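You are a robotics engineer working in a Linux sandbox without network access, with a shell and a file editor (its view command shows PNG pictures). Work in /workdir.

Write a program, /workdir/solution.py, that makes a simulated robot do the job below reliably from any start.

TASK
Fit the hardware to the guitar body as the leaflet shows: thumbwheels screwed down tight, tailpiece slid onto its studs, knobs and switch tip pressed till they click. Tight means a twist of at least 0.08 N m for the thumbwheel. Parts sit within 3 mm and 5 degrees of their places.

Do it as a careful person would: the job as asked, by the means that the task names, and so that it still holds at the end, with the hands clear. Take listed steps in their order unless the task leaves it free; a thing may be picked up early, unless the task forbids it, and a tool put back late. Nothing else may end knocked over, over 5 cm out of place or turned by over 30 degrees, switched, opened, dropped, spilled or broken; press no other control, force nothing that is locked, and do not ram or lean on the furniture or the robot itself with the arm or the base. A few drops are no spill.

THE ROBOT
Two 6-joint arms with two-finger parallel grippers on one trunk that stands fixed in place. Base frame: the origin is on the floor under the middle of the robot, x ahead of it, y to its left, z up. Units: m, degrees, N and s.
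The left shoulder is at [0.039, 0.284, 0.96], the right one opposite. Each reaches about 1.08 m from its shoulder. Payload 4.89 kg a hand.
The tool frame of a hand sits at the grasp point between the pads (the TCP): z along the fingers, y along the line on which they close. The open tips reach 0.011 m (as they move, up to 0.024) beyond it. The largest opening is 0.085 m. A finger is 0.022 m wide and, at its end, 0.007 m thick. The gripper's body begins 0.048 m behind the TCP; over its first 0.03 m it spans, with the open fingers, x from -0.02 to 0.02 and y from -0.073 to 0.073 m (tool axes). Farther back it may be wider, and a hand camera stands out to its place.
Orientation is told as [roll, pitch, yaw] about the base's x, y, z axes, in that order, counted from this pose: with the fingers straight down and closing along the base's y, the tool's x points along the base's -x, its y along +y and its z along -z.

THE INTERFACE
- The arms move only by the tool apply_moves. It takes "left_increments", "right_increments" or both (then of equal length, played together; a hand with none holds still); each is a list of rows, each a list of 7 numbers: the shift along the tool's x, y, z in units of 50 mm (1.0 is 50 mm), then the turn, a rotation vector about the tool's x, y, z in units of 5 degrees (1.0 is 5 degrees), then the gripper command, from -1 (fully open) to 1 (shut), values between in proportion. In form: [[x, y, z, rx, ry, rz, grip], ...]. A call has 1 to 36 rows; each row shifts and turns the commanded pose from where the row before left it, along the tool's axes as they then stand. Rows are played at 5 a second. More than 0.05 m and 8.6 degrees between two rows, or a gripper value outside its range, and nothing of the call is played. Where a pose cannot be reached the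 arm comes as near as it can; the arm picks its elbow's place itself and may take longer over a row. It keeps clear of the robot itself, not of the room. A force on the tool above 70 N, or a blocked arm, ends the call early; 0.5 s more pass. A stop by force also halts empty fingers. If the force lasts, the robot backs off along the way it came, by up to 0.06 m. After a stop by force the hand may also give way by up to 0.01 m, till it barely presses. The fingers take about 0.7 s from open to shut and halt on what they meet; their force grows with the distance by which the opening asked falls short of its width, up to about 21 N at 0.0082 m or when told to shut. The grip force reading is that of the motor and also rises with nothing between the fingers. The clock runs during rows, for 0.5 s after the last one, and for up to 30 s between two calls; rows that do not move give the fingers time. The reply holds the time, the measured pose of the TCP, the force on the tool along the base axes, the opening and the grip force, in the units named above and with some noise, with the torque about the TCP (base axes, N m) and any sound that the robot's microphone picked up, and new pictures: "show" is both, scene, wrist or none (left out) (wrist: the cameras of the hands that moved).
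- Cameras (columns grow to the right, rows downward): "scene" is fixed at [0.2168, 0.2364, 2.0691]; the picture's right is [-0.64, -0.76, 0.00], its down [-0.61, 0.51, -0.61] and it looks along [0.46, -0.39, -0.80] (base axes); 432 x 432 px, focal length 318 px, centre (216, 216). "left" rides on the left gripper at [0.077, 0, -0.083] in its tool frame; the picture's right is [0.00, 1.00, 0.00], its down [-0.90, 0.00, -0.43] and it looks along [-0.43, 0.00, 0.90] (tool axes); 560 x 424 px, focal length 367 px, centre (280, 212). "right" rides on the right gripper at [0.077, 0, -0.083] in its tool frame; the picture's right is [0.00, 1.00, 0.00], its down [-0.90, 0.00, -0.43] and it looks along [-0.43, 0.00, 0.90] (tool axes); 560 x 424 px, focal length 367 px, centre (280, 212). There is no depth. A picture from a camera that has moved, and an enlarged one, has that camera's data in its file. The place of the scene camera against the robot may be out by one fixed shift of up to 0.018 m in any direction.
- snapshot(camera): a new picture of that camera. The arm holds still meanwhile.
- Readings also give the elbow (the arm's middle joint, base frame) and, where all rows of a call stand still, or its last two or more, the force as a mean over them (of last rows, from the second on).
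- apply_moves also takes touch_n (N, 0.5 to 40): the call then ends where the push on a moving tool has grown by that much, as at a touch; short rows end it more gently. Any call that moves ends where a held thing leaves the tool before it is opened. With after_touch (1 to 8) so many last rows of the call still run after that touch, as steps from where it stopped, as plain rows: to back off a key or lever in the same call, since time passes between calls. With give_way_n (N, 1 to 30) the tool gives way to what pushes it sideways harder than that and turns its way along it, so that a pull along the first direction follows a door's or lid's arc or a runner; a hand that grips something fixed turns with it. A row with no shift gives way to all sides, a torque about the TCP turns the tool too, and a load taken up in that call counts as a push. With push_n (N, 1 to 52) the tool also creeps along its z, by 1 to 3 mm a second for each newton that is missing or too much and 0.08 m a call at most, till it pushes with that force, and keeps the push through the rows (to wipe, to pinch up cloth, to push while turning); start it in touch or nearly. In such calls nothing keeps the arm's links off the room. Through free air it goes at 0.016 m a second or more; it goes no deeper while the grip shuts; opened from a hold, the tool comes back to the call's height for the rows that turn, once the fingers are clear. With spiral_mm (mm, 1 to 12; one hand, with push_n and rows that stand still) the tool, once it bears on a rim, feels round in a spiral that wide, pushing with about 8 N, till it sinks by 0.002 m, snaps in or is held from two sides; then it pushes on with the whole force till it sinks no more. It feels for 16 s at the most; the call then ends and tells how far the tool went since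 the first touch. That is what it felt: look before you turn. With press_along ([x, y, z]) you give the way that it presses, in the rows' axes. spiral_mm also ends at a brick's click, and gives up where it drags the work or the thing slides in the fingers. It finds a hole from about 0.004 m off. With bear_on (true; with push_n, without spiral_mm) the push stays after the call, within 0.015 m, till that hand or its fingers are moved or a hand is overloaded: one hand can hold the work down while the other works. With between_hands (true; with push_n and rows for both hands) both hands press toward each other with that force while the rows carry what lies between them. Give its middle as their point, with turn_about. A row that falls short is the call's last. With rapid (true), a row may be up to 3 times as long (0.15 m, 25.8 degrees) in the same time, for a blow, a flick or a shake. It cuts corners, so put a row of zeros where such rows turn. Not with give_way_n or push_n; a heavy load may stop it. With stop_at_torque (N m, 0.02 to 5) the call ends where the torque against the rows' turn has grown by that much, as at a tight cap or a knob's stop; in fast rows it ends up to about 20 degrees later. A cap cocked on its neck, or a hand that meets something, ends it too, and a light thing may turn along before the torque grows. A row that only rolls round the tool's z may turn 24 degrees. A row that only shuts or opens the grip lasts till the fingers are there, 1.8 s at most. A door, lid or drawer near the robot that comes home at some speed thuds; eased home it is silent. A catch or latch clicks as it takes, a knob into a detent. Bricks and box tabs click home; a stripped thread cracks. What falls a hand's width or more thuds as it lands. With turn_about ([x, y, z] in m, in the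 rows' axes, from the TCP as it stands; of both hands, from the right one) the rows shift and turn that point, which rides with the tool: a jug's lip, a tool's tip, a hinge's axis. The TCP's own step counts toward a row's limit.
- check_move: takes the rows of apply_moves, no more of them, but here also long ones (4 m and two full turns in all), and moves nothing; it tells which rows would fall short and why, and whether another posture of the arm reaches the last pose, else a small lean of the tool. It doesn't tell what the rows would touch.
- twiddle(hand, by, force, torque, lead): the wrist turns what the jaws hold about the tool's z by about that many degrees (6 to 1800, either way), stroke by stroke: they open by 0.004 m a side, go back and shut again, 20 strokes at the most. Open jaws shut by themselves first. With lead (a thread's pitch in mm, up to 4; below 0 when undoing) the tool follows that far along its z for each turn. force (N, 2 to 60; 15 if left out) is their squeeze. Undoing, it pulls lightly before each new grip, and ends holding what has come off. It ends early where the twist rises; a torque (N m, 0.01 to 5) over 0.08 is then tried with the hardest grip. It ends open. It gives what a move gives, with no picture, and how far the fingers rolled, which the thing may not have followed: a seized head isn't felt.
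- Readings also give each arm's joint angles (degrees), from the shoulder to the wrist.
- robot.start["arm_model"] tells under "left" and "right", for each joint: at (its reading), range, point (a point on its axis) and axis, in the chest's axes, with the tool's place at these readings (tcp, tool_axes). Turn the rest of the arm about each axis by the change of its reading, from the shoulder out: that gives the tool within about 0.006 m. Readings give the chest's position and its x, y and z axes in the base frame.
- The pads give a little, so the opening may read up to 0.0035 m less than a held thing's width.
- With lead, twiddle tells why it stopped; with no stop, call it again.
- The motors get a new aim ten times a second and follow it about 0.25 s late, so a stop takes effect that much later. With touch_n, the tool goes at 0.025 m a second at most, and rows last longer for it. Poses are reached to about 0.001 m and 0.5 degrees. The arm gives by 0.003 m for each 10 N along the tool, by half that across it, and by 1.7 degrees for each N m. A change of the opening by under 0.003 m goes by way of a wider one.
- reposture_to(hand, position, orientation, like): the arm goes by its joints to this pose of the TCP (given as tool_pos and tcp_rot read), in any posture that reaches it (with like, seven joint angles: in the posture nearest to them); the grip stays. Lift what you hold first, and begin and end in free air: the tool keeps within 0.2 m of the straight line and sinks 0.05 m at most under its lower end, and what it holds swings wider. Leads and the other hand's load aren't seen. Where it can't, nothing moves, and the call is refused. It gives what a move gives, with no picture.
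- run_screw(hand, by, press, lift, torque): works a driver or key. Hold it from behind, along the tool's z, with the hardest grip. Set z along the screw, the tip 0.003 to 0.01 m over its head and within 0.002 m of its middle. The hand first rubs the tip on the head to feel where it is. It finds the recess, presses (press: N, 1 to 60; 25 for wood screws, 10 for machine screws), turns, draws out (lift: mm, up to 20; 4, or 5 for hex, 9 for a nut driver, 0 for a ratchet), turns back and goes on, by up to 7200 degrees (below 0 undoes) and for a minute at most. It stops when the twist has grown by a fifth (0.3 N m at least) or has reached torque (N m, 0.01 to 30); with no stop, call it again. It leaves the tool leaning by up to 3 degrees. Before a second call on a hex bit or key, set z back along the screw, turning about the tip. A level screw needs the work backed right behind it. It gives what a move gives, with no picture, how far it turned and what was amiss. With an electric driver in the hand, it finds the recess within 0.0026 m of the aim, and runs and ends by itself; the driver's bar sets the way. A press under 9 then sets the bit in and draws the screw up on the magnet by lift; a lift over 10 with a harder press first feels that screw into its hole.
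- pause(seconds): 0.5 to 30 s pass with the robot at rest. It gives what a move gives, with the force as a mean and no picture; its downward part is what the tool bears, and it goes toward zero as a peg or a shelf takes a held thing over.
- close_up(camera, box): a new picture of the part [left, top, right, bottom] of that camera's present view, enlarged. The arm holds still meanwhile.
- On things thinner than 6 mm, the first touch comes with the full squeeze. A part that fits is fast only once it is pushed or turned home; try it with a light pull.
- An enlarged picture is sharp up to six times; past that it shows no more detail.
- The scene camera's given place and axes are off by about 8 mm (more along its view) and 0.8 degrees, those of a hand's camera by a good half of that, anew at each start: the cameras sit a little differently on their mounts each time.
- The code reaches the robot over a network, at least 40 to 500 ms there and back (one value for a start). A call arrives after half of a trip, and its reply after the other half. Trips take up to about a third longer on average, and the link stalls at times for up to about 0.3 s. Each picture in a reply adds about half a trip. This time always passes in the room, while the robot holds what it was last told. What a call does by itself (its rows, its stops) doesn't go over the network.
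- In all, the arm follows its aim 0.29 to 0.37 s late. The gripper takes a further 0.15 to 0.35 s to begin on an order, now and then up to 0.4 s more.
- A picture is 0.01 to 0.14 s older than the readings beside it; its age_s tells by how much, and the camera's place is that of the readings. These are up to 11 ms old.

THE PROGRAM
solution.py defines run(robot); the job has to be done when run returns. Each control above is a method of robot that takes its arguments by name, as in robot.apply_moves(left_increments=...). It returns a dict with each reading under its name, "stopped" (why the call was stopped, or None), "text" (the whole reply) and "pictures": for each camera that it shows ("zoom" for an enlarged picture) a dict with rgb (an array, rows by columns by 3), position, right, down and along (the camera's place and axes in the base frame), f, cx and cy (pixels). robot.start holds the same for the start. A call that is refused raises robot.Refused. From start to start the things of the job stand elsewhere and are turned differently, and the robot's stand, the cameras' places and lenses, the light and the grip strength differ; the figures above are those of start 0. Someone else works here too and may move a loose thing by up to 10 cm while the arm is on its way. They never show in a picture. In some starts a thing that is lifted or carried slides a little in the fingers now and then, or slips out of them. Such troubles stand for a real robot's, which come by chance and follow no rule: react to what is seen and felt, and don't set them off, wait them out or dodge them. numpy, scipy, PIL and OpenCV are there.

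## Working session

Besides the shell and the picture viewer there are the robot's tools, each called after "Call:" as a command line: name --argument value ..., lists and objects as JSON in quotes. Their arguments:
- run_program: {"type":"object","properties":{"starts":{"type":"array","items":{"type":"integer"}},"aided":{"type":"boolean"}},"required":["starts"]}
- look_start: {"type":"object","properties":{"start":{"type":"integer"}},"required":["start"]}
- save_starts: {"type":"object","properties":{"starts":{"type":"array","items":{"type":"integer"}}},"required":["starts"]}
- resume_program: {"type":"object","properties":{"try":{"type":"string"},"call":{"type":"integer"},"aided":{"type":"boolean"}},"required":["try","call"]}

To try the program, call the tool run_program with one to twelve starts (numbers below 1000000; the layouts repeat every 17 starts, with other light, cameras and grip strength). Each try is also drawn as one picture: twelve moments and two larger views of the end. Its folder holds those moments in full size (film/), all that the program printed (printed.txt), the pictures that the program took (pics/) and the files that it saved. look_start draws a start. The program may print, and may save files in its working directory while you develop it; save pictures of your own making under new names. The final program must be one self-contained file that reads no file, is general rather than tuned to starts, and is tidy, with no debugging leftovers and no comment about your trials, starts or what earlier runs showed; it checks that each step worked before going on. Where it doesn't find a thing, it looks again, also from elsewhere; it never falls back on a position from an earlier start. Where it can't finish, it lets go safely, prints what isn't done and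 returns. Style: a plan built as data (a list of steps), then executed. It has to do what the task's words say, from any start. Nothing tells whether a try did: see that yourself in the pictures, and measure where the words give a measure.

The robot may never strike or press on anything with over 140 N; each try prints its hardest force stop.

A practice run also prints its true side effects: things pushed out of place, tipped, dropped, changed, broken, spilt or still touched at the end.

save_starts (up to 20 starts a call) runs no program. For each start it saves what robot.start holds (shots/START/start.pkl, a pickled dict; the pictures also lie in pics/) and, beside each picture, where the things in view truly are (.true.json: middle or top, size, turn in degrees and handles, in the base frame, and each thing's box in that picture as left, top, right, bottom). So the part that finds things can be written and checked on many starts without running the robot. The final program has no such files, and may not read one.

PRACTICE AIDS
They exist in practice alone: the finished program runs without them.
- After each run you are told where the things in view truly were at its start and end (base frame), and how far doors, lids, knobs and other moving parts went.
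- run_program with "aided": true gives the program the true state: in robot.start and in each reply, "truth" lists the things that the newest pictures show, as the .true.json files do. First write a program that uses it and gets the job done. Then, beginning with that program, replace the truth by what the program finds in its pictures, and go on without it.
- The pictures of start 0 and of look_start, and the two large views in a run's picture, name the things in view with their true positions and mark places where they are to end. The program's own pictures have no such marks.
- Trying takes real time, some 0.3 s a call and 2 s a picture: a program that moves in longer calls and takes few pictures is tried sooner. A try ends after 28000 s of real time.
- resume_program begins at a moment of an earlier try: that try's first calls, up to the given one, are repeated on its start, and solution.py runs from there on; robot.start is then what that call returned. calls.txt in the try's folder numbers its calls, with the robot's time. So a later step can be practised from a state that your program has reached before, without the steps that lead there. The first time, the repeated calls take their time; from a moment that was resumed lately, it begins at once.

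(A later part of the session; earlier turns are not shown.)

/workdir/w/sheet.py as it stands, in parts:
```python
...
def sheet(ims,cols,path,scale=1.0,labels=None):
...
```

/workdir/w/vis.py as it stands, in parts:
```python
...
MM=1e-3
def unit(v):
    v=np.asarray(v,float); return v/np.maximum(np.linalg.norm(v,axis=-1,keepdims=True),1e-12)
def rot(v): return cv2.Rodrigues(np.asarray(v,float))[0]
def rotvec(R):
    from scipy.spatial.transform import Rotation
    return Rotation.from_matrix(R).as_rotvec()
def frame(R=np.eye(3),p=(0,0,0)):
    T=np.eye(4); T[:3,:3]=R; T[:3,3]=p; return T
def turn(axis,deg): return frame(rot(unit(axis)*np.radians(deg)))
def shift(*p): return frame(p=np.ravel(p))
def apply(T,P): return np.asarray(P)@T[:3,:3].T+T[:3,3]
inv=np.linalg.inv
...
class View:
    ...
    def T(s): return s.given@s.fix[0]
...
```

View /workdir/w/v0.png

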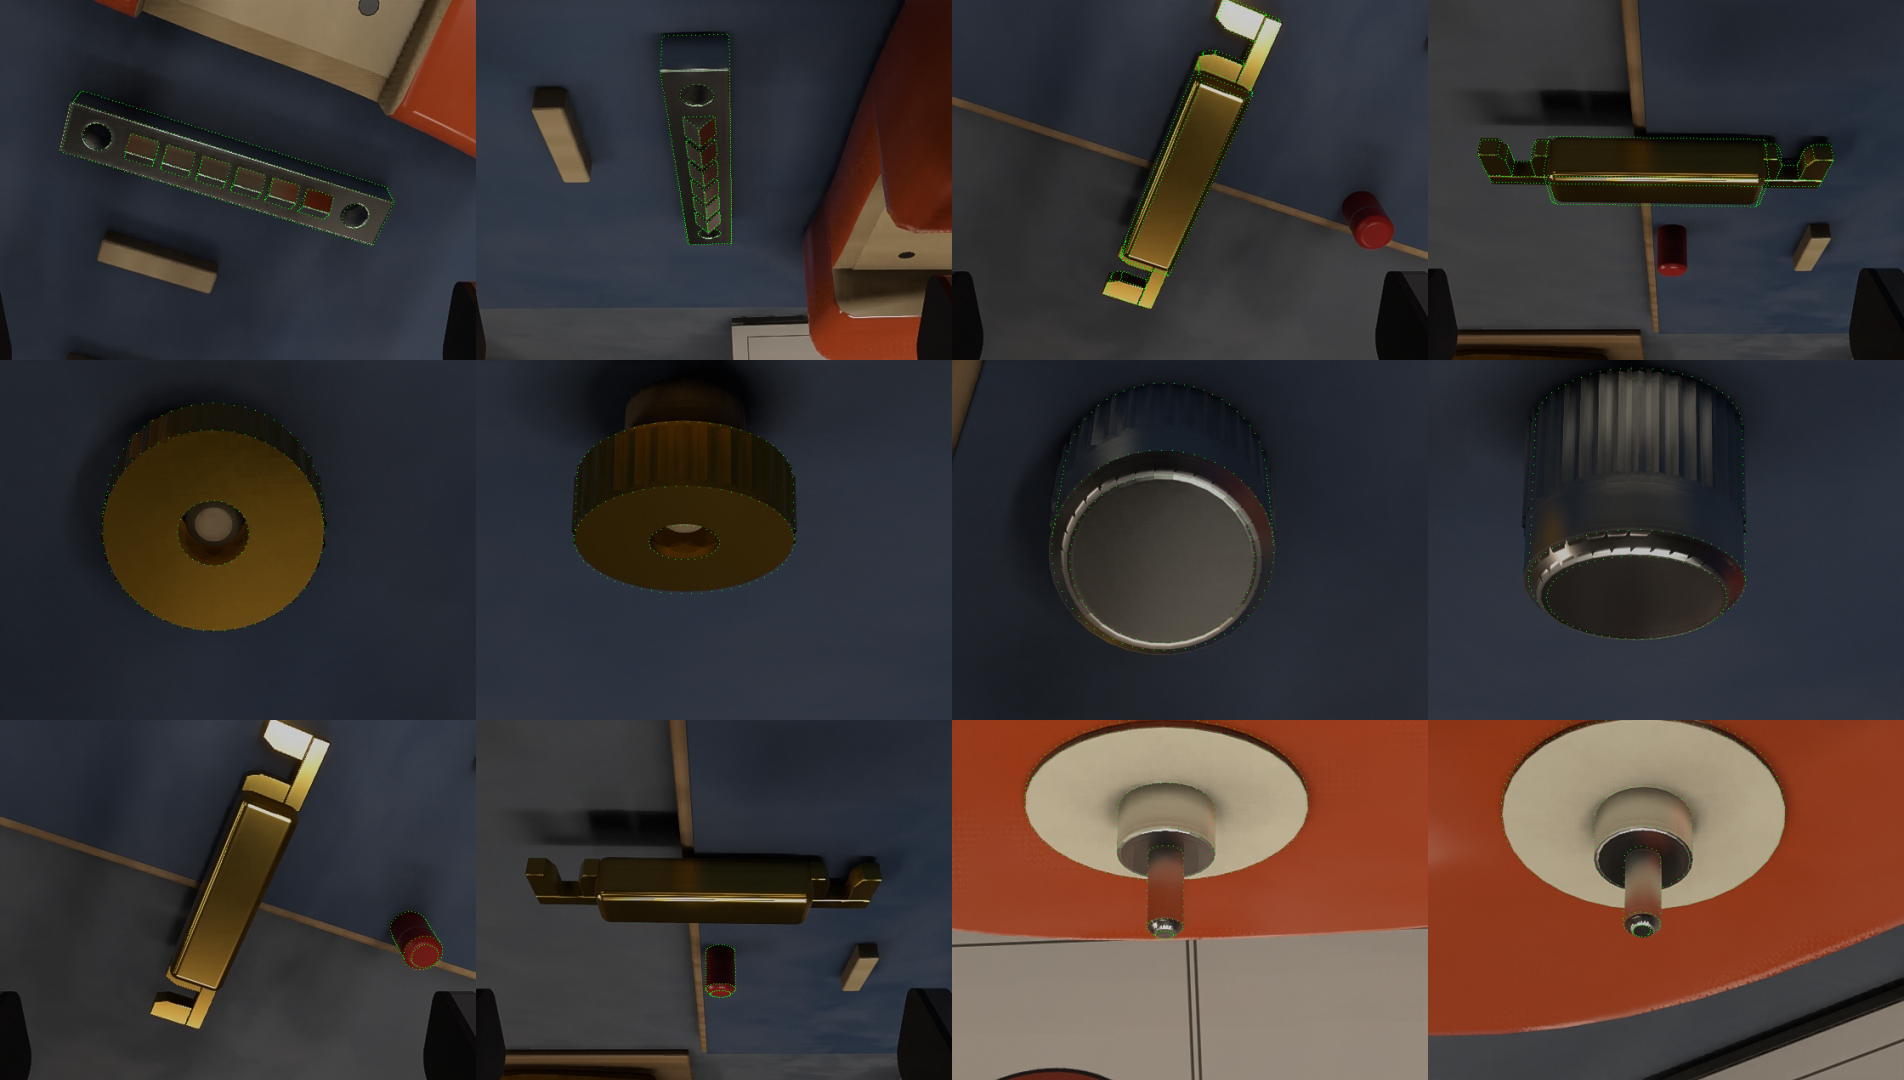

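```bash
cd /workdir; cat > w/lib1.py <<'EOF'
import pickle, time
from scipy.spatial.transform import Rotation
np.set_printoptions(precision=4,suppress=True,linewidth=200)
DOWN=np.diag([-1.,1,-1])
def pose_of(r,side): return frame(Rotation.from_euler('xyz',r[side+'_tcp_rot'],degrees=True).as_matrix()@DOWN,r[side+'_tool_pos'])
def hand(p,yaw=0,lean=0): return shift(*p)@turn(Z,yaw)@turn(Y,-lean)@frame(DOWN)
PICS=[]
class Arm:
    def __init__(s,robot,side):
        s.robot=robot; s.side=side; s.read(robot.start); s.g=-1 if s.w>.08 else 1; s.fix=[np.eye(4)]
    def read(s,r):
        s.r=r; s.T=pose_of(r,s.side); s.p=s.T[:3,3]; s.f=np.array(r[s.side+'_contact_force']); s.tq=np.array(r[s.side+'_wrist_torque']); s.w=r[s.side+'_width']
        return r
    def log(s,t=''):
        r=s.r; extra=[l for l in r['text'].split('\n') if not (l.startswith(('left_','right_','clock','chest')) or 'joints allow' in l)]
        print(t,r['clock'],(s.p*1e3).round(1),r[s.side+'_tcp_rot'],'F',s.f,'T',s.tq,'w',s.w,r[s.side+'_gripper_force'],'|',r['stopped'],'|',' / '.join(extra),flush=True)
    def rows(s,A,B,step=0.04,deg=8.0):
        rv=rotvec(A[:3,:3].T@B[:3,:3]); d=B[:3,3]-A[:3,3]
        n=max(1,int(np.ceil(max(np.linalg.norm(d)/step,np.degrees(np.linalg.norm(rv))/deg))))
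        return [[float(x) for x in (*((A[:3,:3]@rot(rv*i/n)).T@d/n/0.05),*(np.degrees(rv)/n/5),s.g)] for i in range(n)]
    def play(s,rows,**kw):
        for i in range(0,len(rows),36):
            r=s.read(s.robot.apply_moves(**{s.side+'_increments':rows[i:i+36]},**kw))
            if r['stopped']: break
        return r
    def still(s,n=1): return [[0,0,0,0,0,0,s.g]]*n
    def go(s,T,step=0.04,deg=8.0,settle=0,**kw): return s.play(s.rows(s.T,T,step,deg)+s.still(settle),**kw)
    def exact(s,T):
        for i in range(3):
            s.go(T,settle=2)
            if np.linalg.norm(s.p-T[:3,3])<.00025: break
    def by(s,d,**kw): return s.go(shift(*d)@s.T,**kw)
    def open(s,w,n=1):
        s.g=float(np.clip(1-2*w/.085,-1,1)); return s.play(s.still(n))
    def pic(s,name,c=None,size=.05):
        if c is None: p=s.robot.snapshot(camera=s.side)['pictures'][s.side]
        else:
            q=apply(inv(s.T),c)-[.077,0,-.083]; z=q@[-.43,0,.903]; u=np.array([280+367*q[1]/z,212+367*(q@[-.903,0,-.43])/z]); h=max(36,size/2*367/z); hw=np.array([h*560/424,h])
            u=np.clip(u,hw,[560,424]-hw)
            p=s.robot.close_up(camera=s.side,box=[float(x) for x in (*(u-hw),*(u+hw))])['pictures']['zoom']
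        PICS.append(dict(name=name,side=s.side,p=s.p,R=s.T[:3,:3],w=s.w,**p)); pickle.dump(PICS,open('pics.pkl','wb')); return PICS[-1]
def lookat(c,R,d): return frame(R,np.array(c)-R@(np.array([.077,0,-.083])+d*np.array([-.43,0,.903])))
EOF
cat > w/e1.py <<'EOF'
def run(robot):
    a=Arm(robot,'right'); b=Arm(robot,'left')
    a.go(hand([.74,-.36,.85])); a.log('go')
    for i in range(2): a.play(a.still(2)); a.log('still')
    for w in (.085,.05,.03,.021,.012,0):
        a.open(w); a.log('open %s'%w); a.pic('open%s'%w)
        a.go(hand([.74,-.36,.785]),settle=1)
        a.by([0,0,-.03],step=.001,touch_n=2); a.log('touch')
        a.play(a.still(3)); a.log('still')
        a.go(hand([.74,-.36,.80])); a.log('up')
    a.open(.032)
    a.go(hand([.655,-.305,.82])); a.exact(hand([.655,-.305,.80])); a.log('over')
    a.go(hand([.655,-.305,.7855]),step=.005,settle=1); a.log('down'); a.pic('around',a.p-[0,0,.02])
    a.open(0); a.log('shut'); a.pic('shut',a.p-[0,0,.02])
    a.by([0,0,.08],step=.02); a.log('lift'); a.pic('held',a.p-[0,0,.02])
    P=np.array([.798,-.035+.053,.7957])
    a.go(hand(P+[0,0,.07])); a.exact(hand(P+[0,0,.05])); a.log('over post'); a.pic('over',a.p-[0,0,.02])
    b.go(lookat(P+[0,0,.03],hand([0,0,0],-80,40)[:3,:3],.25),settle=2); b.pic('side',P+[0,0,.03],.07)
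    a.by([0,0,-.025],step=.001,touch_n=3); a.log('touch'); b.pic('side',P+[0,0,.03],.07)
    a.play(a.still(3)); a.log('still')
    a.open(.032); a.log('open'); b.pic('side',P+[0,0,.03],.07); a.pic('on',a.p-[0,0,.02])
EOF
cat > w/sp.py <<'EOF'
import sys; sys.path.insert(0,'/workdir/w')
from sheet import *
import glob
d=sorted(glob.glob('/workdir/runs/*'))[-1] if sys.argv[1]=='last' else sys.argv[1]
o=pickle.load(open(d+'/pics.pkl','rb'))
if len(sys.argv)>4: o=eval('o['+sys.argv[4]+']')
sheet([p['rgb'] if p['name'][:4]!='side' else p['rgb'][::-1,::-1] for p in o],int(sys.argv[2]),'/workdir/w/v0.png',float(sys.argv[3]),[p['name'] for p in o])
EOF
cat w/vis.py w/lib1.py w/e1.py > solution.py
```

```text
(no output)
```

Call:
run_program --starts '[9]'

```text
start 9: the program ran to its end; ended at 104 s after 63 calls; force stops 0; side effects: none; picture: runs/006_start9/film.png
truly, at the start (base frame, m): cream pickup middle [0.775, 0.286, 0.767], turned -176.0 degrees; black pickup middle [0.699, 0.41, 0.753], turned 3.0 degrees; silver pickup middle [0.624, 0.106, 0.767], turned 19.0 degrees; saddle bridge middle [0.894, -0.394, 0.761], turned -9.0 degrees; tailpiece middle [0.617, -0.135, 0.761], turned 59.0 degrees; thumbwheel middle [0.655, -0.305, 0.765], turned -90.0 degrees; thumbwheel middle [0.655, -0.375, 0.765], turned -90.0 degrees; dome knob middle [0.674, -0.456, 0.75], turned -176.0 degrees; dome knob middle [0.874, -0.315, 0.763], turned 67.0 degrees; switch tip middle [0.592, -0.295, 0.749], turned -50.0 degrees; guitar body middle [0.835, -0.035, 0.786], turned -90.0 degrees; blue kit board middle [0.805, -0.04, 0.753], turned -90.0 degrees
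truly, at the end (base frame, m): cream pickup middle [0.775, 0.286, 0.767], turned -176.0 degrees; black pickup middle [0.699, 0.41, 0.753], turned 3.0 degrees; silver pickup middle [0.624, 0.106, 0.767], turned 19.0 degrees; saddle bridge middle [0.894, -0.394, 0.761], turned -9.0 degrees; tailpiece middle [0.617, -0.135, 0.761], turned 58.0 degrees; thumbwheel middle [0.798, 0.018, 0.81], turned -91.0 degrees; thumbwheel middle [0.655, -0.375, 0.765], turned -90.0 degrees; dome knob middle [0.674, -0.456, 0.75], turned -176.0 degrees; dome knob middle [0.874, -0.315, 0.763], turned 67.0 degrees; switch tip middle [0.592, -0.295, 0.749], turned -50.0 degrees; guitar body middle [0.835, -0.035, 0.786], turned -90.0 degrees; blue kit board middle [0.805, -0.04, 0.753], turned -90.0 degrees; guitar leaflet middle [1.113, 0.045, 0.873], turned -88.0 degrees; yellow t-shirt middle [0.95, 0.494, 0.775], its own corners (two of the hem, then the upper outer ends) [[0.945, 0.413, 0.742], [0.927, 0.489, 0.741], [1.048, 0.51, 0.741], [0.877, 0.433, 0.743]], the middle of its top edge [1.002, 0.586, 0.742], 17% lying open
ce on the tool changed by as much as was asked; the commanded pose now lies on the row's line, as far along as the tool got | stopped in row 9 (right hand): the force on the tool changed by as much as was asked; the commanded pose now lies on the row's line, as far along as the tool got
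still 54.0 [ 740.7 -360.6  778.4] [0.0, 0.0, 0.0] F [-0.6  1.3  0.3] T [ 0.    0.03 -0.01] w 0.0122 0.1 | None | 
up 55.2 [ 740.7 -359.1  800.4] [0.0, 0.0, 0.0] F [-0.4  0.7  0. ] T [ 0.04 -0.02 -0.03] w 0.0122 0.0 | None | 
open 0 56.9 [ 740.7 -359.   800.3] [0.0, 0.0, 0.0] F [ 0.8 -0.1 -0.5] T [0.03 0.   0.  ] w 0.0001 22.9 | None | 
touch 61.7 [ 739.2 -360.6  777.9] [0.0, 0.0, 0.0] F [-0.2 -0.1  1. ] T [-0.01  0.    0.01] w 0.0001 21.0 | stopped in row 10 (right hand): the force on the tool changed by as much as was asked; the commanded pose now lies on the row's line, as far along as the tool got | stopped in row 10 (right hand): the force on the tool changed by as much as was asked; the commanded pose now lies on the row's line, as far along as the tool got
still 63.3 [ 739.2 -360.6  777.9] [0.0, 0.0, 0.0] F [0.1 0.4 0.5] T [ 0.02 -0.01  0.01] w 0.0001 23.1 | None | 
up 64.5 [ 740.2 -360.4  798.5] [0.0, 0.0, 0.0] F [-0.3 -0.4  0.2] T [0.02 0.01 0.01] w 0.0001 22.3 | None | 
over 72.6 [ 655.  -304.8  800.2] [0.2, -0.3, 0.0] F [-0.1 -0.6 -0.4] T [0.01 0.02 0.  ] w 0.0319 0.1 | None | 
down 74.4 [ 655.  -304.7  785.7] [0.0, 0.2, 0.0] F [ 0.1  0.2 -0.5] T [-0.01  0.01  0.03] w 0.0319 0.0 | None | 
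shut 76.6 [ 655.  -304.8  785.7] [0.0, 0.2, 0.0] F [ 0.   0.4 -0.2] T [-0.03  0.02 -0.03] w 0.0212 31.2 | None | 
lift 79.0 [ 654.5 -303.8  865.7] [0.0, 0.2, 0.0] F [-1.2  0.7 -0.9] T [0.01 0.03 0.  ] w 0.0212 30.7 | None | 
over post 88.9 [797.6  17.3 845.7] [0.3, 0.2, 0.4] F [ 0.5  0.3 -0.2] T [-0.02  0.    0.03] w 0.0212 30.0 | None | 
touch 98.3 [797.6  17.8 829.8] [0.2, 0.1, 0.4] F [ 0.4 -1.1  0.8] T [-0.08 -0.01 -0.02] w 0.0207 30.9 | stopped in row 18 (right hand): the force on the tool changed by as much as was asked; the commanded pose now lies on the row's line, as far along as the tool got | stopped in row 18 (right hand): the force on the tool changed by as much as was asked; the commanded pose now lies on the row's line, as far along as the tool got
still 100.5 [797.6  17.8 829.8] [0.2, 0.1, 0.4] F [ 0.6 -0.5  0. ] T [-0.05 -0.04 -0.02] w 0.0207 31.1 | None | 
open 102.2 [797.6  17.8 829.8] [0.2, 0.1, 0.4] F [0.3 0.3 0.4] T [-0.01 -0.02  0.03] w 0.0323 0.0 | None |
```

```bash
cd /workdir; cut -c1-130 runs/006_start9/printed.txt | head -26; python3 w/sp.py last 4 0.75
```

```text
go 2.4 [ 741.  -359.4  851.7] [0.0, 0.1, 0.0] F [0.1 0.2 0.5] T [-0.04  0.    0.01] w 0.0855 0.2 | None | 
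still 3.8 [ 740.8 -359.5  851.4] [0.0, 0.0, 0.0] F [ 0.1  0.4 -0.3] T [ 0.01 -0.01  0.02] w 0.0855 0.0 | None | 
still 5.2 [ 740.8 -359.5  851.4] [0.0, 0.0, 0.0] F [-0.8  0.8  0.8] T [ 0.   -0.04 -0.02] w 0.0855 0.1 | None | 
open 0.085 6.4 [ 740.8 -359.5  851.4] [0.0, 0.0, 0.0] F [ 0.  -0.6 -0.5] T [-0.01 -0.01  0.01] w 0.0855 0.0 | None | 
touch 13.8 [ 739.1 -360.8  765. ] [0.0, 0.0, 0.0] F [ 0.6 -0.9  0.6] T [ 0.    0.02 -0.01] w 0.0855 0.4 | stopped in row 21 (right
still 15.4 [ 739.2 -360.7  765. ] [0.0, 0.0, 0.0] F [-0.2  0.1  0.1] T [0.   0.05 0.01] w 0.0855 0.7 | None | 
up 16.7 [ 740.3 -361.5  798.7] [0.0, 0.0, 0.0] F [0.2 0.4 0.1] T [ 0.02 -0.03 -0.01] w 0.0855 0.1 | None | 
open 0.05 18.5 [ 740.3 -361.3  798.9] [0.0, 0.0, 0.0] F [0.7 0.6 0.2] T [ 0.02 -0.01 -0.01] w 0.0505 0.1 | None | 
touch 24.2 [ 739.7 -358.5  775. ] [0.0, 0.0, 0.0] F [-0.1  0.   0.8] T [-0.03  0.03  0.  ] w 0.0505 0.1 | stopped in row 14 (right
still 25.8 [ 739.8 -358.5  775. ] [0.0, 0.0, 0.0] F [0.  0.  0.2] T [ 0.   -0.02  0.  ] w 0.0505 0.1 | None | 
up 27.1 [ 739.1 -361.1  798.6] [0.0, 0.0, 0.0] F [-0.8 -0.9 -0.5] T [-0.01 -0.02 -0.04] w 0.0505 0.1 | None | 
open 0.03 28.9 [ 739.  -360.6  798.6] [0.0, 0.0, 0.0] F [ 0.1 -0.3  0.4] T [-0.01  0.02 -0.01] w 0.0305 0.0 | None | 
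touch 34.0 [ 740.3 -359.1  777.5] [0.0, 0.0, 0.0] F [-0.7  0.   1.5] T [0.02 0.02 0.06] w 0.0305 0.1 | stopped in row 11 (right ha
still 35.6 [ 740.3 -359.1  777.5] [0.0, 0.0, 0.0] F [0.1 0.3 0.2] T [-0.01  0.    0.03] w 0.0305 0.1 | None | 
up 36.8 [ 740.4 -359.5  799.9] [0.0, 0.0, 0.0] F [-1.5 -0.2 -0.3] T [ 0.03  0.01 -0.01] w 0.0305 0.0 | None | 
open 0.021 38.5 [ 740.3 -359.6  800.4] [0.0, 0.0, 0.0] F [-0.1  0.3  0.9] T [ 0.02  0.02 -0.02] w 0.021 0.1 | None | 
touch 43.2 [ 739.9 -361.   777.9] [0.0, 0.0, 0.0] F [0.6 0.2 0.9] T [-0.01 -0.02 -0.03] w 0.021 0.0 | stopped in row 9 (right hand
still 44.8 [ 740.  -361.   777.9] [0.0, 0.0, 0.0] F [ 0.1  0.2 -0.6] T [ 0.04 -0.02 -0.01] w 0.021 0.1 | None | 
up 46.0 [ 739.2 -360.1  800.6] [0.0, 0.0, 0.0] F [ 0.6 -0.8 -0.9] T [-0.02  0.01 -0.02] w 0.021 0.1 | None | 
open 0.012 47.7 [ 739.1 -360.   800.9] [0.0, 0.0, 0.0] F [ 0.   0.1 -0.5] T [-0.02 -0.01  0.02] w 0.0122 0.2 | None | 
touch 52.4 [ 740.6 -360.6  778.4] [0.0, 0.0, 0.0] F [-1.3  0.1  0.5] T [0.02 0.   0.02] w 0.0122 0.0 | stopped in row 9 (right han
still 54.0 [ 740.7 -360.6  778.4] [0.0, 0.0, 0.0] F [-0.6  1.3  0.3] T [ 0.    0.03 -0.01] w 0.0122 0.1 | None | 
up 55.2 [ 740.7 -359.1  800.4] [0.0, 0.0, 0.0] F [-0.4  0.7  0. ] T [ 0.04 -0.02 -0.03] w 0.0122 0.0 | None | 
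open 0 56.9 [ 740.7 -359.   800.3] [0.0, 0.0, 0.0] F [ 0.8 -0.1 -0.5] T [0.03 0.   0.  ] w 0.0001 22.9 | None | 
touch 61.7 [ 739.2 -360.6  777.9] [0.0, 0.0, 0.0] F [-0.2 -0.1  1. ] T [-0.01  0.    0.01] w 0.0001 21.0 | stopped in row 10 (righ
still 63.3 [ 739.2 -360.6  777.9] [0.0, 0.0, 0.0] F [0.1 0.4 0.5] T [ 0.02 -0.01  0.01] w 0.0001 23.1 | None | 
```

View /workdir/w/v0.png

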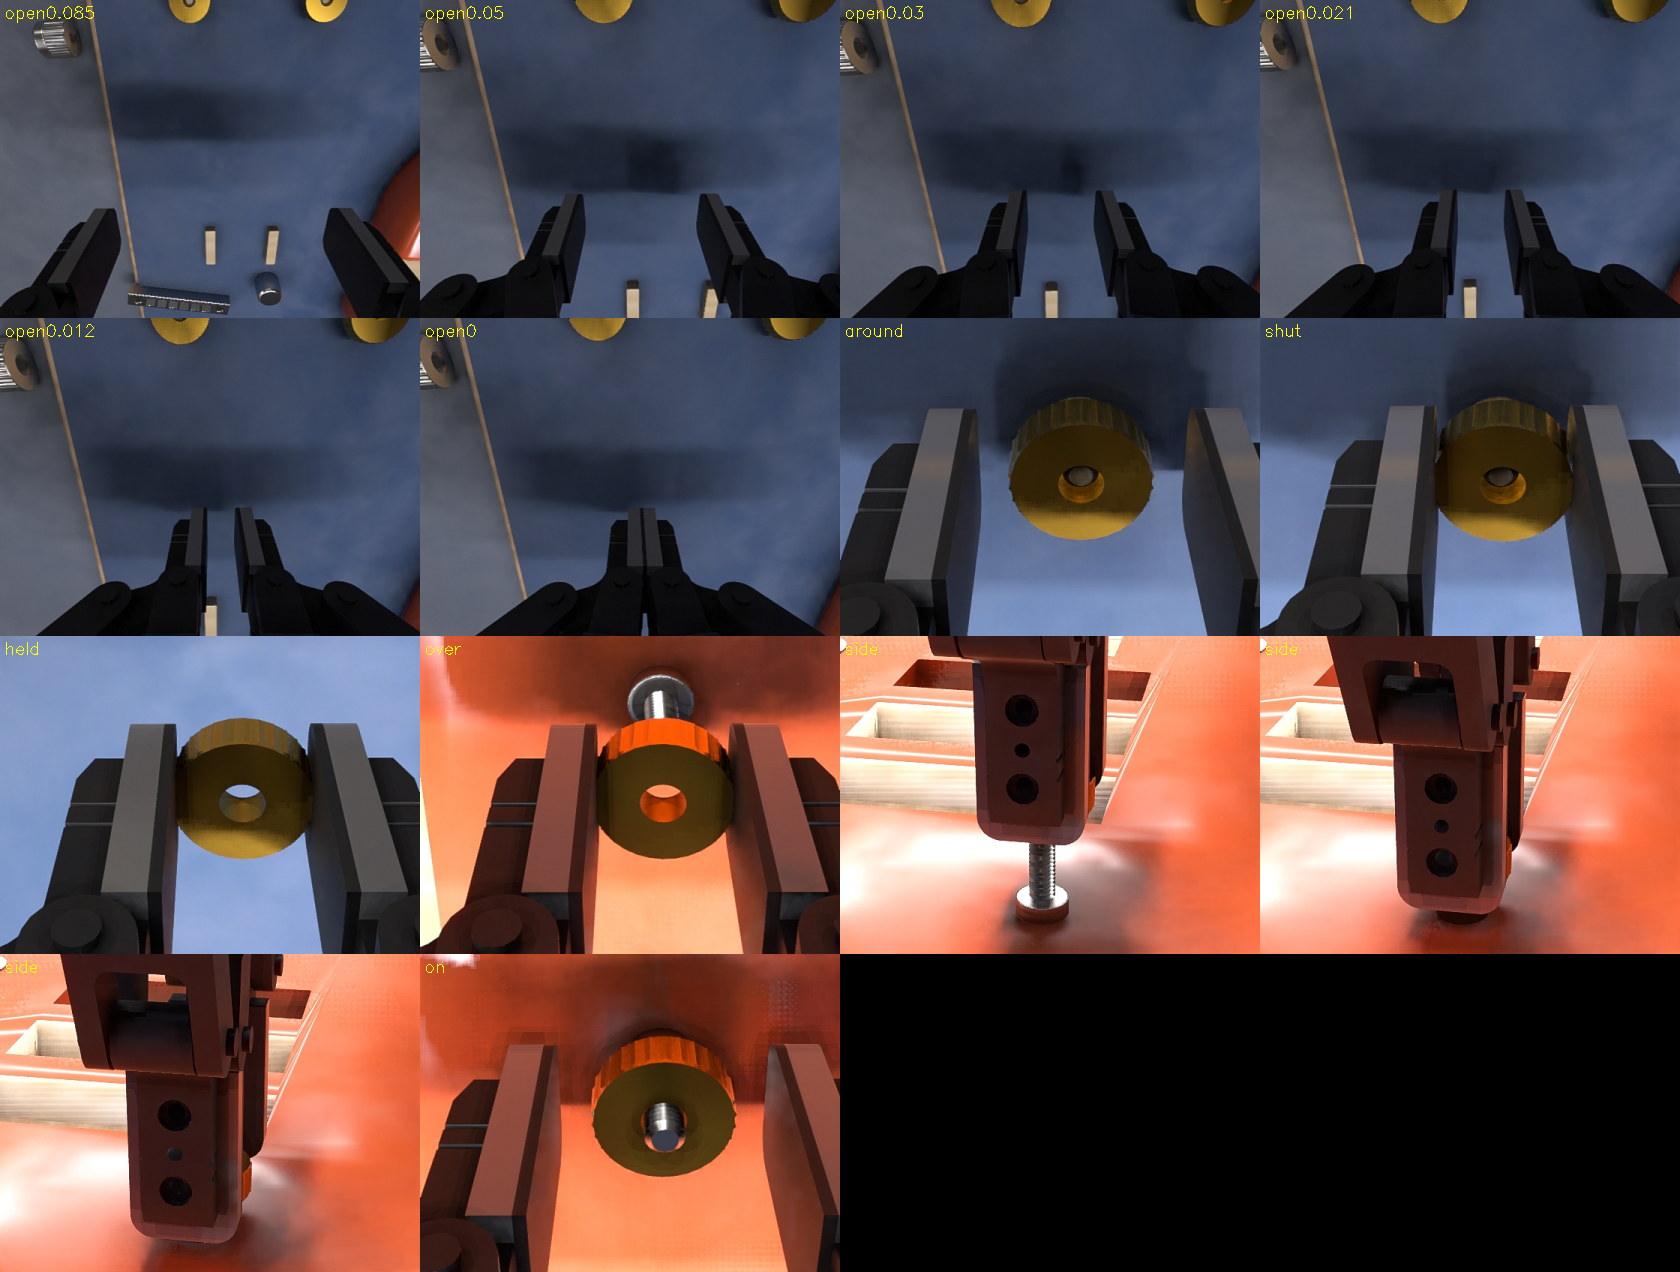

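```bash
cd /workdir; cat > w/e2.py <<'EOF'
def run(robot):
    a=Arm(robot,'right'); b=Arm(robot,'left')
    C=b.T.copy()
    def mv(d,settle=2,**kw):
        nonlocal C
        N=shift(*np.array(d)*MM)@C; b.play(b.rows(C,N,**kw)+b.still(settle)); C=N
        print(d,((b.p-C[:3,3])*1e3).round(1),np.degrees(rotvec(b.T[:3,:3]@C[:3,:3].T)).round(2))
    for d in [(0,0,0),(0,0,0),(.3,0,0),(.3,0,0),(-.3,0,0),(0,.5,0),(0,-.5,0),(0,0,1),(0,0,-1),(2,0,0),(0,0,2),(0,0,5),(0,0,-5),(0,0,10),(0,0,10),(0,0,30),(0,0,-30),(0,0,30),(0,0,0),(0,0,-50),(0,0,-1),(0,0,-1)]: mv(d)
    P=np.array([.798,-.035+.053,.7957])
    for i in range(5):
        r=a.read(robot.twiddle(hand='right',by=720,lead=1.0,torque=0.12)); a.log('tw')
        a.pic('on',a.p-[0,0,.02])
        if 'twist' in r['text'] and i>1: break
EOF
cat w/vis.py w/lib1.py w/e2.py > solution.py; tail -3 runs/006_start9/calls.txt
```

```text
61 102.2 s apply_moves
62 102.6 s close_up
63 103.3 s close_up
```

Call:
resume_program --try "006_start9" --call 63

```text
start 9: the program ran to its end; ended at 303 s after 28 calls; force stops 0; side effects: none; picture: runs/007_start9/film.png
truly, at the start (base frame, m): cream pickup middle [0.775, 0.286, 0.767], turned -176.0 degrees; black pickup middle [0.699, 0.41, 0.753], turned 3.0 degrees; silver pickup middle [0.624, 0.106, 0.767], turned 19.0 degrees; saddle bridge middle [0.894, -0.394, 0.761], turned -9.0 degrees; tailpiece middle [0.617, -0.135, 0.761], turned 59.0 degrees; thumbwheel middle [0.655, -0.305, 0.765], turned -90.0 degrees; thumbwheel middle [0.655, -0.375, 0.765], turned -90.0 degrees; dome knob middle [0.674, -0.456, 0.75], turned -176.0 degrees; dome knob middle [0.874, -0.315, 0.763], turned 67.0 degrees; switch tip middle [0.592, -0.295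, 0.749], turned -50.0 degrees; guitar body middle [0.835, -0.035, 0.786], turned -90.0 degrees; blue kit board middle [0.805, -0.04, 0.753], turned -90.0 degrees
truly, at the end (base frame, m): cream pickup middle [0.775, 0.286, 0.767], turned -176.0 degrees; black pickup middle [0.699, 0.41, 0.753], turned 3.0 degrees; silver pickup middle [0.624, 0.106, 0.767], turned 19.0 degrees; saddle bridge middle [0.894, -0.394, 0.761], turned -9.0 degrees; tailpiece middle [0.616, -0.135, 0.761], turned 58.0 degrees; thumbwheel middle [0.798, 0.018, 0.804], turned -86.0 degrees; thumbwheel middle [0.655, -0.375, 0.765], turned -90.0 degrees; dome knob middle [0.674, -0.456, 0.75], turned -176.0 degrees; dome knob middle [0.874, -0.315, 0.763], turned 67.0 degrees; switch tip middle [0.592, -0.295, 0.749], turned -50.0 degrees; guitar body middle [0.835, -0.035, 0.786], turned -90.0 degrees; blue kit board middle [0.805, -0.04, 0.753], turned -90.0 degrees; guitar leaflet middle [1.113, 0.045, 0.873], turned -88.0 degrees; yellow t-shirt middle [0.95, 0.494, 0.775], its own corners (two of the hem, then the upper outer ends) [[0.945, 0.413, 0.742], [0.927, 0.489, 0.741], [1.048, 0.51, 0.741], [0.877, 0.433, 0.743]], the middle of its top edge [1.002, 0.586, 0.742], 17% lying open
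(0, 0, 0) [0. 0. 0.] [0. 0. 0.]
(0, 0, 0) [0. 0. 0.] [0. 0. 0.]
(0.3, 0, 0) [-0.3  0.   0. ] [0. 0. 0.]
(0.3, 0, 0) [-0.6  0.1  0. ] [0. 0. 0.]
(-0.3, 0, 0) [-0.3  0.   0. ] [0. 0. 0.]
(0, 0.5, 0) [-0.3 -0.5  0. ] [0. 0. 0.]
(0, -0.5, 0) [-0.3  0.1  0. ] [0. 0. 0.]
(0, 0, 1) [-0.3  0.1 -1. ] [0. 0. 0.]
(0, 0, -1) [-0.3  0.   0. ] [0. 0. 0.]
(2, 0, 0) [-0.3 -0.2 -1.1] [0. 0. 0.]
(0, 0, 2) [-0.2 -0.2 -0.2] [0. 0. 0.]
(0, 0, 5) [ 0.6  0.  -0.1] [0. 0. 0.]
(0, 0, -5) [ 0.9 -0.9 -0.1] [0. 0. 0.]
(0, 0, 10) [ 0.1 -1.2  0.4] [-0.   0.  -0.1]
(0, 0, 10) [-0.2 -0.5  0. ] [0. 0. 0.]
(0, 0, 30) [-0.4 -0.3 -0.9] [0. 0. 0.]
(0, 0, -30) [ 0.4 -0.3 -1.4] [0. 0. 0.]
(0, 0, 30) [ 0.9 -0.1 -1.4] [0. 0. 0.]
(0, 0, 0) [ 1.   0.  -1.5] [0. 0. 0.]
(0, 0, -50) [-1.4  0.2 -1.6] [0. 0. 0.]
(0, 0, -1) [-1.4  0.2 -0.4] [0. 0. 0.]
(0, 0, -1) [-1.1  0.4 -0.4] [0. 0. 0.]
tw 190.0 [797.1  17.7 828.5] [0.9, -0.3, 0.0] F [ 0.2  0.1 -0.4] T [-0.02  0.05  0.01] w 0.032 0.2 | None | fingers rolled: 720.0 / strokes: 6
tw 242.2 [798.1  17.3 826.5] [1.6, -0.5, -0.4] F [ 1.4 -0.6 -0.2] T [0.03 0.   0.  ] w 0.032 0.0 | None | fingers rolled: 720.0 / strokes: 6
tw 302.1 [797.7  17.5 824. ] [1.4, -0.7, 6.6] F [-0.8  0.4 -0.2] T [0.03 0.   0.  ] w 0.032 0.0 | the twist at the wrist rose to the torque asked for | fingers rolled: 671.0 / strokes: 7 / stopped: the twist at the wrist rose to the torque asked for
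```

```bash
cd /workdir; cat > w/e3.py <<'EOF'
def run(robot):
    b=Arm(robot,'left')
    C=b.T.copy(); out=[]
    def mv(d,settle=1,pr=True,**kw):
        nonlocal C
        N=shift(*np.array(d)*MM)@C; b.play(b.rows(C,N,**kw)+b.still(settle)); C=N
        out.append((tuple(d),((b.p-C[:3,3])*1e3).round(1)))
    def flush(t):
        print(t,' '.join('%s>%s'%(str(d).replace(' ',''),','.join('%.1f'%x for x in e)) for d,e in out)); out.clear()
    mv((200,0,-150),3); mv((0,0,0),3); flush('go')
    for i in range(3): mv((0,0,10)); mv((0,0,-10))
    flush('updown')
    for i in range(10): mv((.4,0,0))
    flush('x')
    for i in range(8): mv((0,.4,0))
    flush('y')
    for i in range(10): mv((0,0,-.5))
    flush('z')
    for i in range(6): mv((0,0,-2),step=.0002)
    flush('zslow')
    for i in range(5): mv((0,0,-3),step=.003)
    flush('z3')
    for i in range(4):
        N=shift(0,0,.003)@C; b.play(b.rows(C,N)+b.rows(N,C)+b.still(1)); out.append((0,((b.p-C[:3,3])*1e3).round(1)))
    flush('there and back')
    for i in range(4):
        N=shift(0,0,-.004)@C; b.play(b.rows(C,N,step=.001),touch_n=3); C=N; out.append((0,((b.p-C[:3,3])*1e3).round(1)))
    flush('touch')
    for i in range(5):
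        N=C@turn(Z,2); b.play(b.rows(C,N)+b.still(1)); C=N; out.append((b.r['left_tcp_rot'],((b.p-C[:3,3])*1e3).round(1)))
    flush('roll')
    for i in range(6):
        N=C@turn(Y,.2); b.play(b.rows(C,N)+b.still(1)); C=N; out.append((b.r['left_tcp_rot'],((b.p-C[:3,3])*1e3).round(1)))
    flush('pitch')
EOF
cat w/vis.py w/lib1.py w/e3.py > solution.py
```

```text
(no output)
```

Call:
run_program --starts '[9]'

```text
start 9: the program ran to its end; ended at 112 s after 66 calls; force stops 0; side effects: none; picture: runs/008_start9/film.png
truly, at the start (base frame, m): cream pickup middle [0.775, 0.286, 0.767], turned -176.0 degrees; black pickup middle [0.699, 0.41, 0.753], turned 3.0 degrees; silver pickup middle [0.624, 0.106, 0.767], turned 19.0 degrees; saddle bridge middle [0.894, -0.394, 0.761], turned -9.0 degrees; tailpiece middle [0.617, -0.135, 0.761], turned 59.0 degrees; thumbwheel middle [0.655, -0.305, 0.765], turned -90.0 degrees; thumbwheel middle [0.655, -0.375, 0.765], turned -90.0 degrees; dome knob middle [0.674, -0.456, 0.75], turned -176.0 degrees; dome knob middle [0.874, -0.315, 0.763], turned 67.0 degrees; switch tip middle [0.592, -0.295, 0.749], turned -50.0 degrees; guitar body middle [0.835, -0.035, 0.786], turned -90.0 degrees; blue kit board middle [0.805, -0.04, 0.753], turned -90.0 degrees
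truly, at the end (base frame, m): cream pickup middle [0.775, 0.286, 0.767], turned -176.0 degrees; black pickup middle [0.699, 0.41, 0.753], turned 3.0 degrees; silver pickup middle [0.624, 0.106, 0.767], turned 19.0 degrees; saddle bridge middle [0.894, -0.394, 0.761], turned -9.0 degrees; tailpiece middle [0.617, -0.135, 0.761], turned 59.0 degrees; thumbwheel middle [0.655, -0.305, 0.765], turned -90.0 degrees; thumbwheel middle [0.655, -0.375, 0.765], turned -90.0 degrees; dome knob middle [0.674, -0.456, 0.75], turned -176.0 degrees; dome knob middle [0.874, -0.315, 0.763], turned 67.0 degrees; switch tip middle [0.592, -0.295, 0.749], turned -50.0 degrees; guitar body middle [0.835, -0.035, 0.786], turned -90.0 degrees; blue kit board middle [0.805, -0.04, 0.753], turned -90.0 degrees; guitar leaflet middle [1.113, 0.045, 0.873], turned -88.0 degrees; yellow t-shirt middle [0.95, 0.494, 0.775], its own corners (two of the hem, then the upper outer ends) [[0.945, 0.413, 0.742], [0.927, 0.489, 0.741], [1.048, 0.51, 0.741], [0.877, 0.433, 0.743]], the middle of its top edge [1.002, 0.586, 0.742], 17% lying open
go (200,0,-150)>1.2,0.4,0.8 (0,0,0)>1.3,0.4,0.9
updown (0,0,10)>1.5,0.5,0.7 (0,0,-10)>1.5,0.4,1.4 (0,0,10)>0.4,-0.1,0.9 (0,0,-10)>0.4,0.0,-0.6 (0,0,10)>-0.8,0.7,-0.3 (0,0,-10)>-0.2,-0.3,-0.6
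x (0.4,0,0)>0.2,0.2,-0.7 (0.4,0,0)>-0.2,0.2,-0.7 (0.4,0,0)>0.5,-0.7,0.3 (0.4,0,0)>0.1,-0.7,0.3 (0.4,0,0)>-0.3,-0.7,0.3 (0.4,0,0)>0.3,-0.4,0.1 (0.4,0,0)>0.6,-0.2,0.1 (0.4,0,0)>0.2,-0.2,0.1 (0.4,0,0)>0.9,0.0,0.1 (0.4,0,0)>0.5,0.0,0.1
y (0,0.4,0)>0.5,-0.4,0.1 (0,0.4,0)>0.5,-0.8,0.1 (0,0.4,0)>0.3,0.1,0.2 (0,0.4,0)>1.0,-0.2,-0.7 (0,0.4,0)>-0.1,-0.2,-0.1 (0,0.4,0)>-0.1,-0.6,-0.0 (0,0.4,0)>-0.2,-0.2,0.2 (0,0.4,0)>-0.2,-0.6,0.2
z (0,0,-0.5)>-0.2,-0.6,0.6 (0,0,-0.5)>0.4,-0.0,0.1 (0,0,-0.5)>0.3,-0.0,0.7 (0,0,-0.5)>0.6,-0.1,0.4 (0,0,-0.5)>0.5,-0.1,-0.1 (0,0,-0.5)>0.5,-0.1,0.5 (0,0,-0.5)>0.6,-0.1,-0.3 (0,0,-0.5)>0.6,-0.1,0.2 (0,0,-0.5)>0.5,-0.1,-0.0 (0,0,-0.5)>0.5,-0.1,0.5
zslow (0,0,-2)>0.4,-0.1,0.3 (0,0,-2)>0.8,-0.1,0.4 (0,0,-2)>0.6,-0.0,-0.9 (0,0,-2)>-0.6,0.3,-0.7 (0,0,-2)>0.4,1.0,-1.0 (0,0,-2)>0.8,0.2,-0.8
z3 (0,0,-3)>0.5,0.1,-0.8 (0,0,-3)>0.8,-0.7,-0.6 (0,0,-3)>-0.4,-0.2,-0.8 (0,0,-3)>0.2,-0.9,-1.2 (0,0,-3)>0.2,-0.9,-0.7
there and back 0>-0.4,-1.0,-0.2 0>-0.7,-0.2,-0.1 0>0.7,0.3,-1.5 0>0.7,0.3,-1.7
touch 0>0.1,-0.2,-0.1 0>0.1,0.1,-0.4 0>0.2,-0.2,-1.7 0>0.2,-0.5,-0.6
roll [0.0,0.0,-2.0]>0.2,-0.4,-1.5 [0.0,0.0,-4.1]>0.2,-0.4,-1.5 [0.0,0.0,-6.1]>0.2,-0.4,-1.5 [0.0,0.0,-8.1]>0.2,-0.4,-1.5 [0.0,0.0,-9.9]>0.2,-0.4,-1.5
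pitch [0.0,0.0,-9.9]>0.2,-0.4,-1.5 [0.0,0.0,-9.9]>1.5,-0.8,-0.5 [-0.3,0.4,-9.9]>0.2,-0.2,-0.2 [0.2,0.7,-9.9]>0.2,-0.4,-0.2 [-0.1,1.1,-9.9]>0.4,-0.2,-1.3 [-0.1,1.1,-9.9]>0.3,-0.2,-1.4
```

```bash
cd /workdir; cat $(ls -d runs/* | tail -1)/printed.txt
```

```text
go (200,0,-150)>1.2,0.4,0.8 (0,0,0)>1.3,0.4,0.9
updown (0,0,10)>1.5,0.5,0.7 (0,0,-10)>1.5,0.4,1.4 (0,0,10)>0.4,-0.1,0.9 (0,0,-10)>0.4,0.0,-0.6 (0,0,10)>-0.8,0.7,-0.3 (0,0,-10)>-0.2,-0.3,-0.6
x (0.4,0,0)>0.2,0.2,-0.7 (0.4,0,0)>-0.2,0.2,-0.7 (0.4,0,0)>0.5,-0.7,0.3 (0.4,0,0)>0.1,-0.7,0.3 (0.4,0,0)>-0.3,-0.7,0.3 (0.4,0,0)>0.3,-0.4,0.1 (0.4,0,0)>0.6,-0.2,0.1 (0.4,0,0)>0.2,-0.2,0.1 (0.4,0,0)>0.9,0.0,0.1 (0.4,0,0)>0.5,0.0,0.1
y (0,0.4,0)>0.5,-0.4,0.1 (0,0.4,0)>0.5,-0.8,0.1 (0,0.4,0)>0.3,0.1,0.2 (0,0.4,0)>1.0,-0.2,-0.7 (0,0.4,0)>-0.1,-0.2,-0.1 (0,0.4,0)>-0.1,-0.6,-0.0 (0,0.4,0)>-0.2,-0.2,0.2 (0,0.4,0)>-0.2,-0.6,0.2
z (0,0,-0.5)>-0.2,-0.6,0.6 (0,0,-0.5)>0.4,-0.0,0.1 (0,0,-0.5)>0.3,-0.0,0.7 (0,0,-0.5)>0.6,-0.1,0.4 (0,0,-0.5)>0.5,-0.1,-0.1 (0,0,-0.5)>0.5,-0.1,0.5 (0,0,-0.5)>0.6,-0.1,-0.3 (0,0,-0.5)>0.6,-0.1,0.2 (0,0,-0.5)>0.5,-0.1,-0.0 (0,0,-0.5)>0.5,-0.1,0.5
zslow (0,0,-2)>0.4,-0.1,0.3 (0,0,-2)>0.8,-0.1,0.4 (0,0,-2)>0.6,-0.0,-0.9 (0,0,-2)>-0.6,0.3,-0.7 (0,0,-2)>0.4,1.0,-1.0 (0,0,-2)>0.8,0.2,-0.8
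z3 (0,0,-3)>0.5,0.1,-0.8 (0,0,-3)>0.8,-0.7,-0.6 (0,0,-3)>-0.4,-0.2,-0.8 (0,0,-3)>0.2,-0.9,-1.2 (0,0,-3)>0.2,-0.9,-0.7
there and back 0>-0.4,-1.0,-0.2 0>-0.7,-0.2,-0.1 0>0.7,0.3,-1.5 0>0.7,0.3,-1.7
touch 0>0.1,-0.2,-0.1 0>0.1,0.1,-0.4 0>0.2,-0.2,-1.7 0>0.2,-0.5,-0.6
roll [0.0,0.0,-2.0]>0.2,-0.4,-1.5 [0.0,0.0,-4.1]>0.2,-0.4,-1.5 [0.0,0.0,-6.1]>0.2,-0.4,-1.5 [0.0,0.0,-8.1]>0.2,-0.4,-1.5 [0.0,0.0,-9.9]>0.2,-0.4,-1.5
pitch [0.0,0.0,-9.9]>0.2,-0.4,-1.5 [0.0,0.0,-9.9]>1.5,-0.8,-0.5 [-0.3,0.4,-9.9]>0.2,-0.2,-0.2 [0.2,0.7,-9.9]>0.2,-0.4,-0.2 [-0.1,1.1,-9.9]>0.4,-0.2,-1.3 [-0.1,1.1,-9.9]>0.3,-0.2,-1.4
```

```bash
cd /workdir; cat >> w/lib1.py <<'EOF'
def joints(side,T):
    sg=1 if side=='left' else -1
    B=np.array([.06,.42*sg,.96]); z=T[:3,2]; W=T[:3,3]-.242*z; h=W-B
    phi=np.arctan2(h[1],h[0])+sg*np.arcsin(.134/np.hypot(*h[:2])); u=np.array([-np.sin(phi),np.cos(phi),0])
    n=unit(np.cross(z,u)); w1=W-.1*n+sg*.134*u
    roll=np.degrees(np.arctan2(n@T[:3,1],-n@T[:3,0]))
    return np.linalg.norm(w1-B),roll*-sg*-1
def reach_view(side,c,yaw,lean,d):
    sg=1 if side=='left' else -1
    away=unit((np.array(c)-[.06,.42*sg,0])*[1,1,0])
    for extra in range(0,50,3):
        R=(turn(np.cross(away,Z),extra)@hand([0,0,0],yaw,lean))[:3,:3]; T=lookat(c,R,d)
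        if joints(side,T)[0]<.795: return T
EOF
cat > w/e4.py <<'EOF'
def run(robot):
    A={s:Arm(robot,s) for s in('left','right')}; t0=time.time()
    truth=[robot.start['truth']]
    def shot(a,name,T,c=None,size=0):
        r=a.go(T,settle=2,deg=8.4)
        if r['stopped']: a.log('stop')
        if c is None: z=robot.snapshot(camera=a.side); p=z['pictures'][a.side]
        else:
            q=apply(inv(a.T),c)-[.077,0,-.083]; d=q@[-.43,0,.903]; u=np.array([280+367*q[1]/d,212+367*(q@[-.903,0,-.43])/d]); h=max(36,size/2*367/d); hw=np.array([h*560/424,h])
            u=np.clip(u,hw,[560,424]-hw); z=robot.close_up(camera=a.side,box=[float(x) for x in (*(u-hw),*(u+hw))]); p=z['pictures']['zoom']
        truth[0]=z.get('truth',truth[0])
        PICS.append(dict(name=name,side=a.side,p=a.p,R=a.T[:3,:3],w=a.w,truth=truth[0],q=r[a.side+'_joint angles'],**p))
    wl=[t for t in truth[0] if t['name']=='thumbwheel']; w=max(wl,key=lambda t:t['centre'][1])['centre']
    g=np.array([w[0]+.18,w[1]+.27,.796])
    for side,sg in(('right',-1),('left',1)):
        a=A[side]; o=A['left' if side=='right' else 'right']
        o.go(hand([.55,-sg*.42,1.0]))
        for yaw,lean,d in((0,0,.24),(-75,0,.2),(0,25,.2),(75,0,.2)):
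            shot(a,'cal',reach_view(side,g+[0,.0,0],yaw,lean,d))
        for x,y in((-.17,.02*sg),(-.17,.2*sg),(-.17,.38*sg),(.02,.42*sg),(.02,.25*sg)):
            shot(a,'over',reach_view(side,g+[x,y,-.05],0,-15,.32))
        things=[t for t in truth[0] if t['name'].split()[-1] in('pickup','bridge','tailpiece','knob','tip') and ('pickup' in t['name'])==(side=='left')]
        for t in things:
            big=t['size'][1]>.05
            for yaw in(-45,45):
                c=np.array(min([u for u in truth[0] if u['name']==t['name']],key=lambda u:np.linalg.norm(np.subtract(u['centre'],t['centre'])))['centre'])
                shot(a,t['name'],reach_view(side,c,yaw,0,.22),c,.13 if big else .06)
    print('real',round(time.time()-t0),'sim',a.r['clock'],len(PICS))
    pickle.dump(PICS,open('pics.pkl','wb'))
EOF
cat w/vis.py w/lib1.py w/e4.py > solution.py; df -h /workdir | tail -1
```

```text
/dev/vda        252G  1.6G   80G   2% /
```

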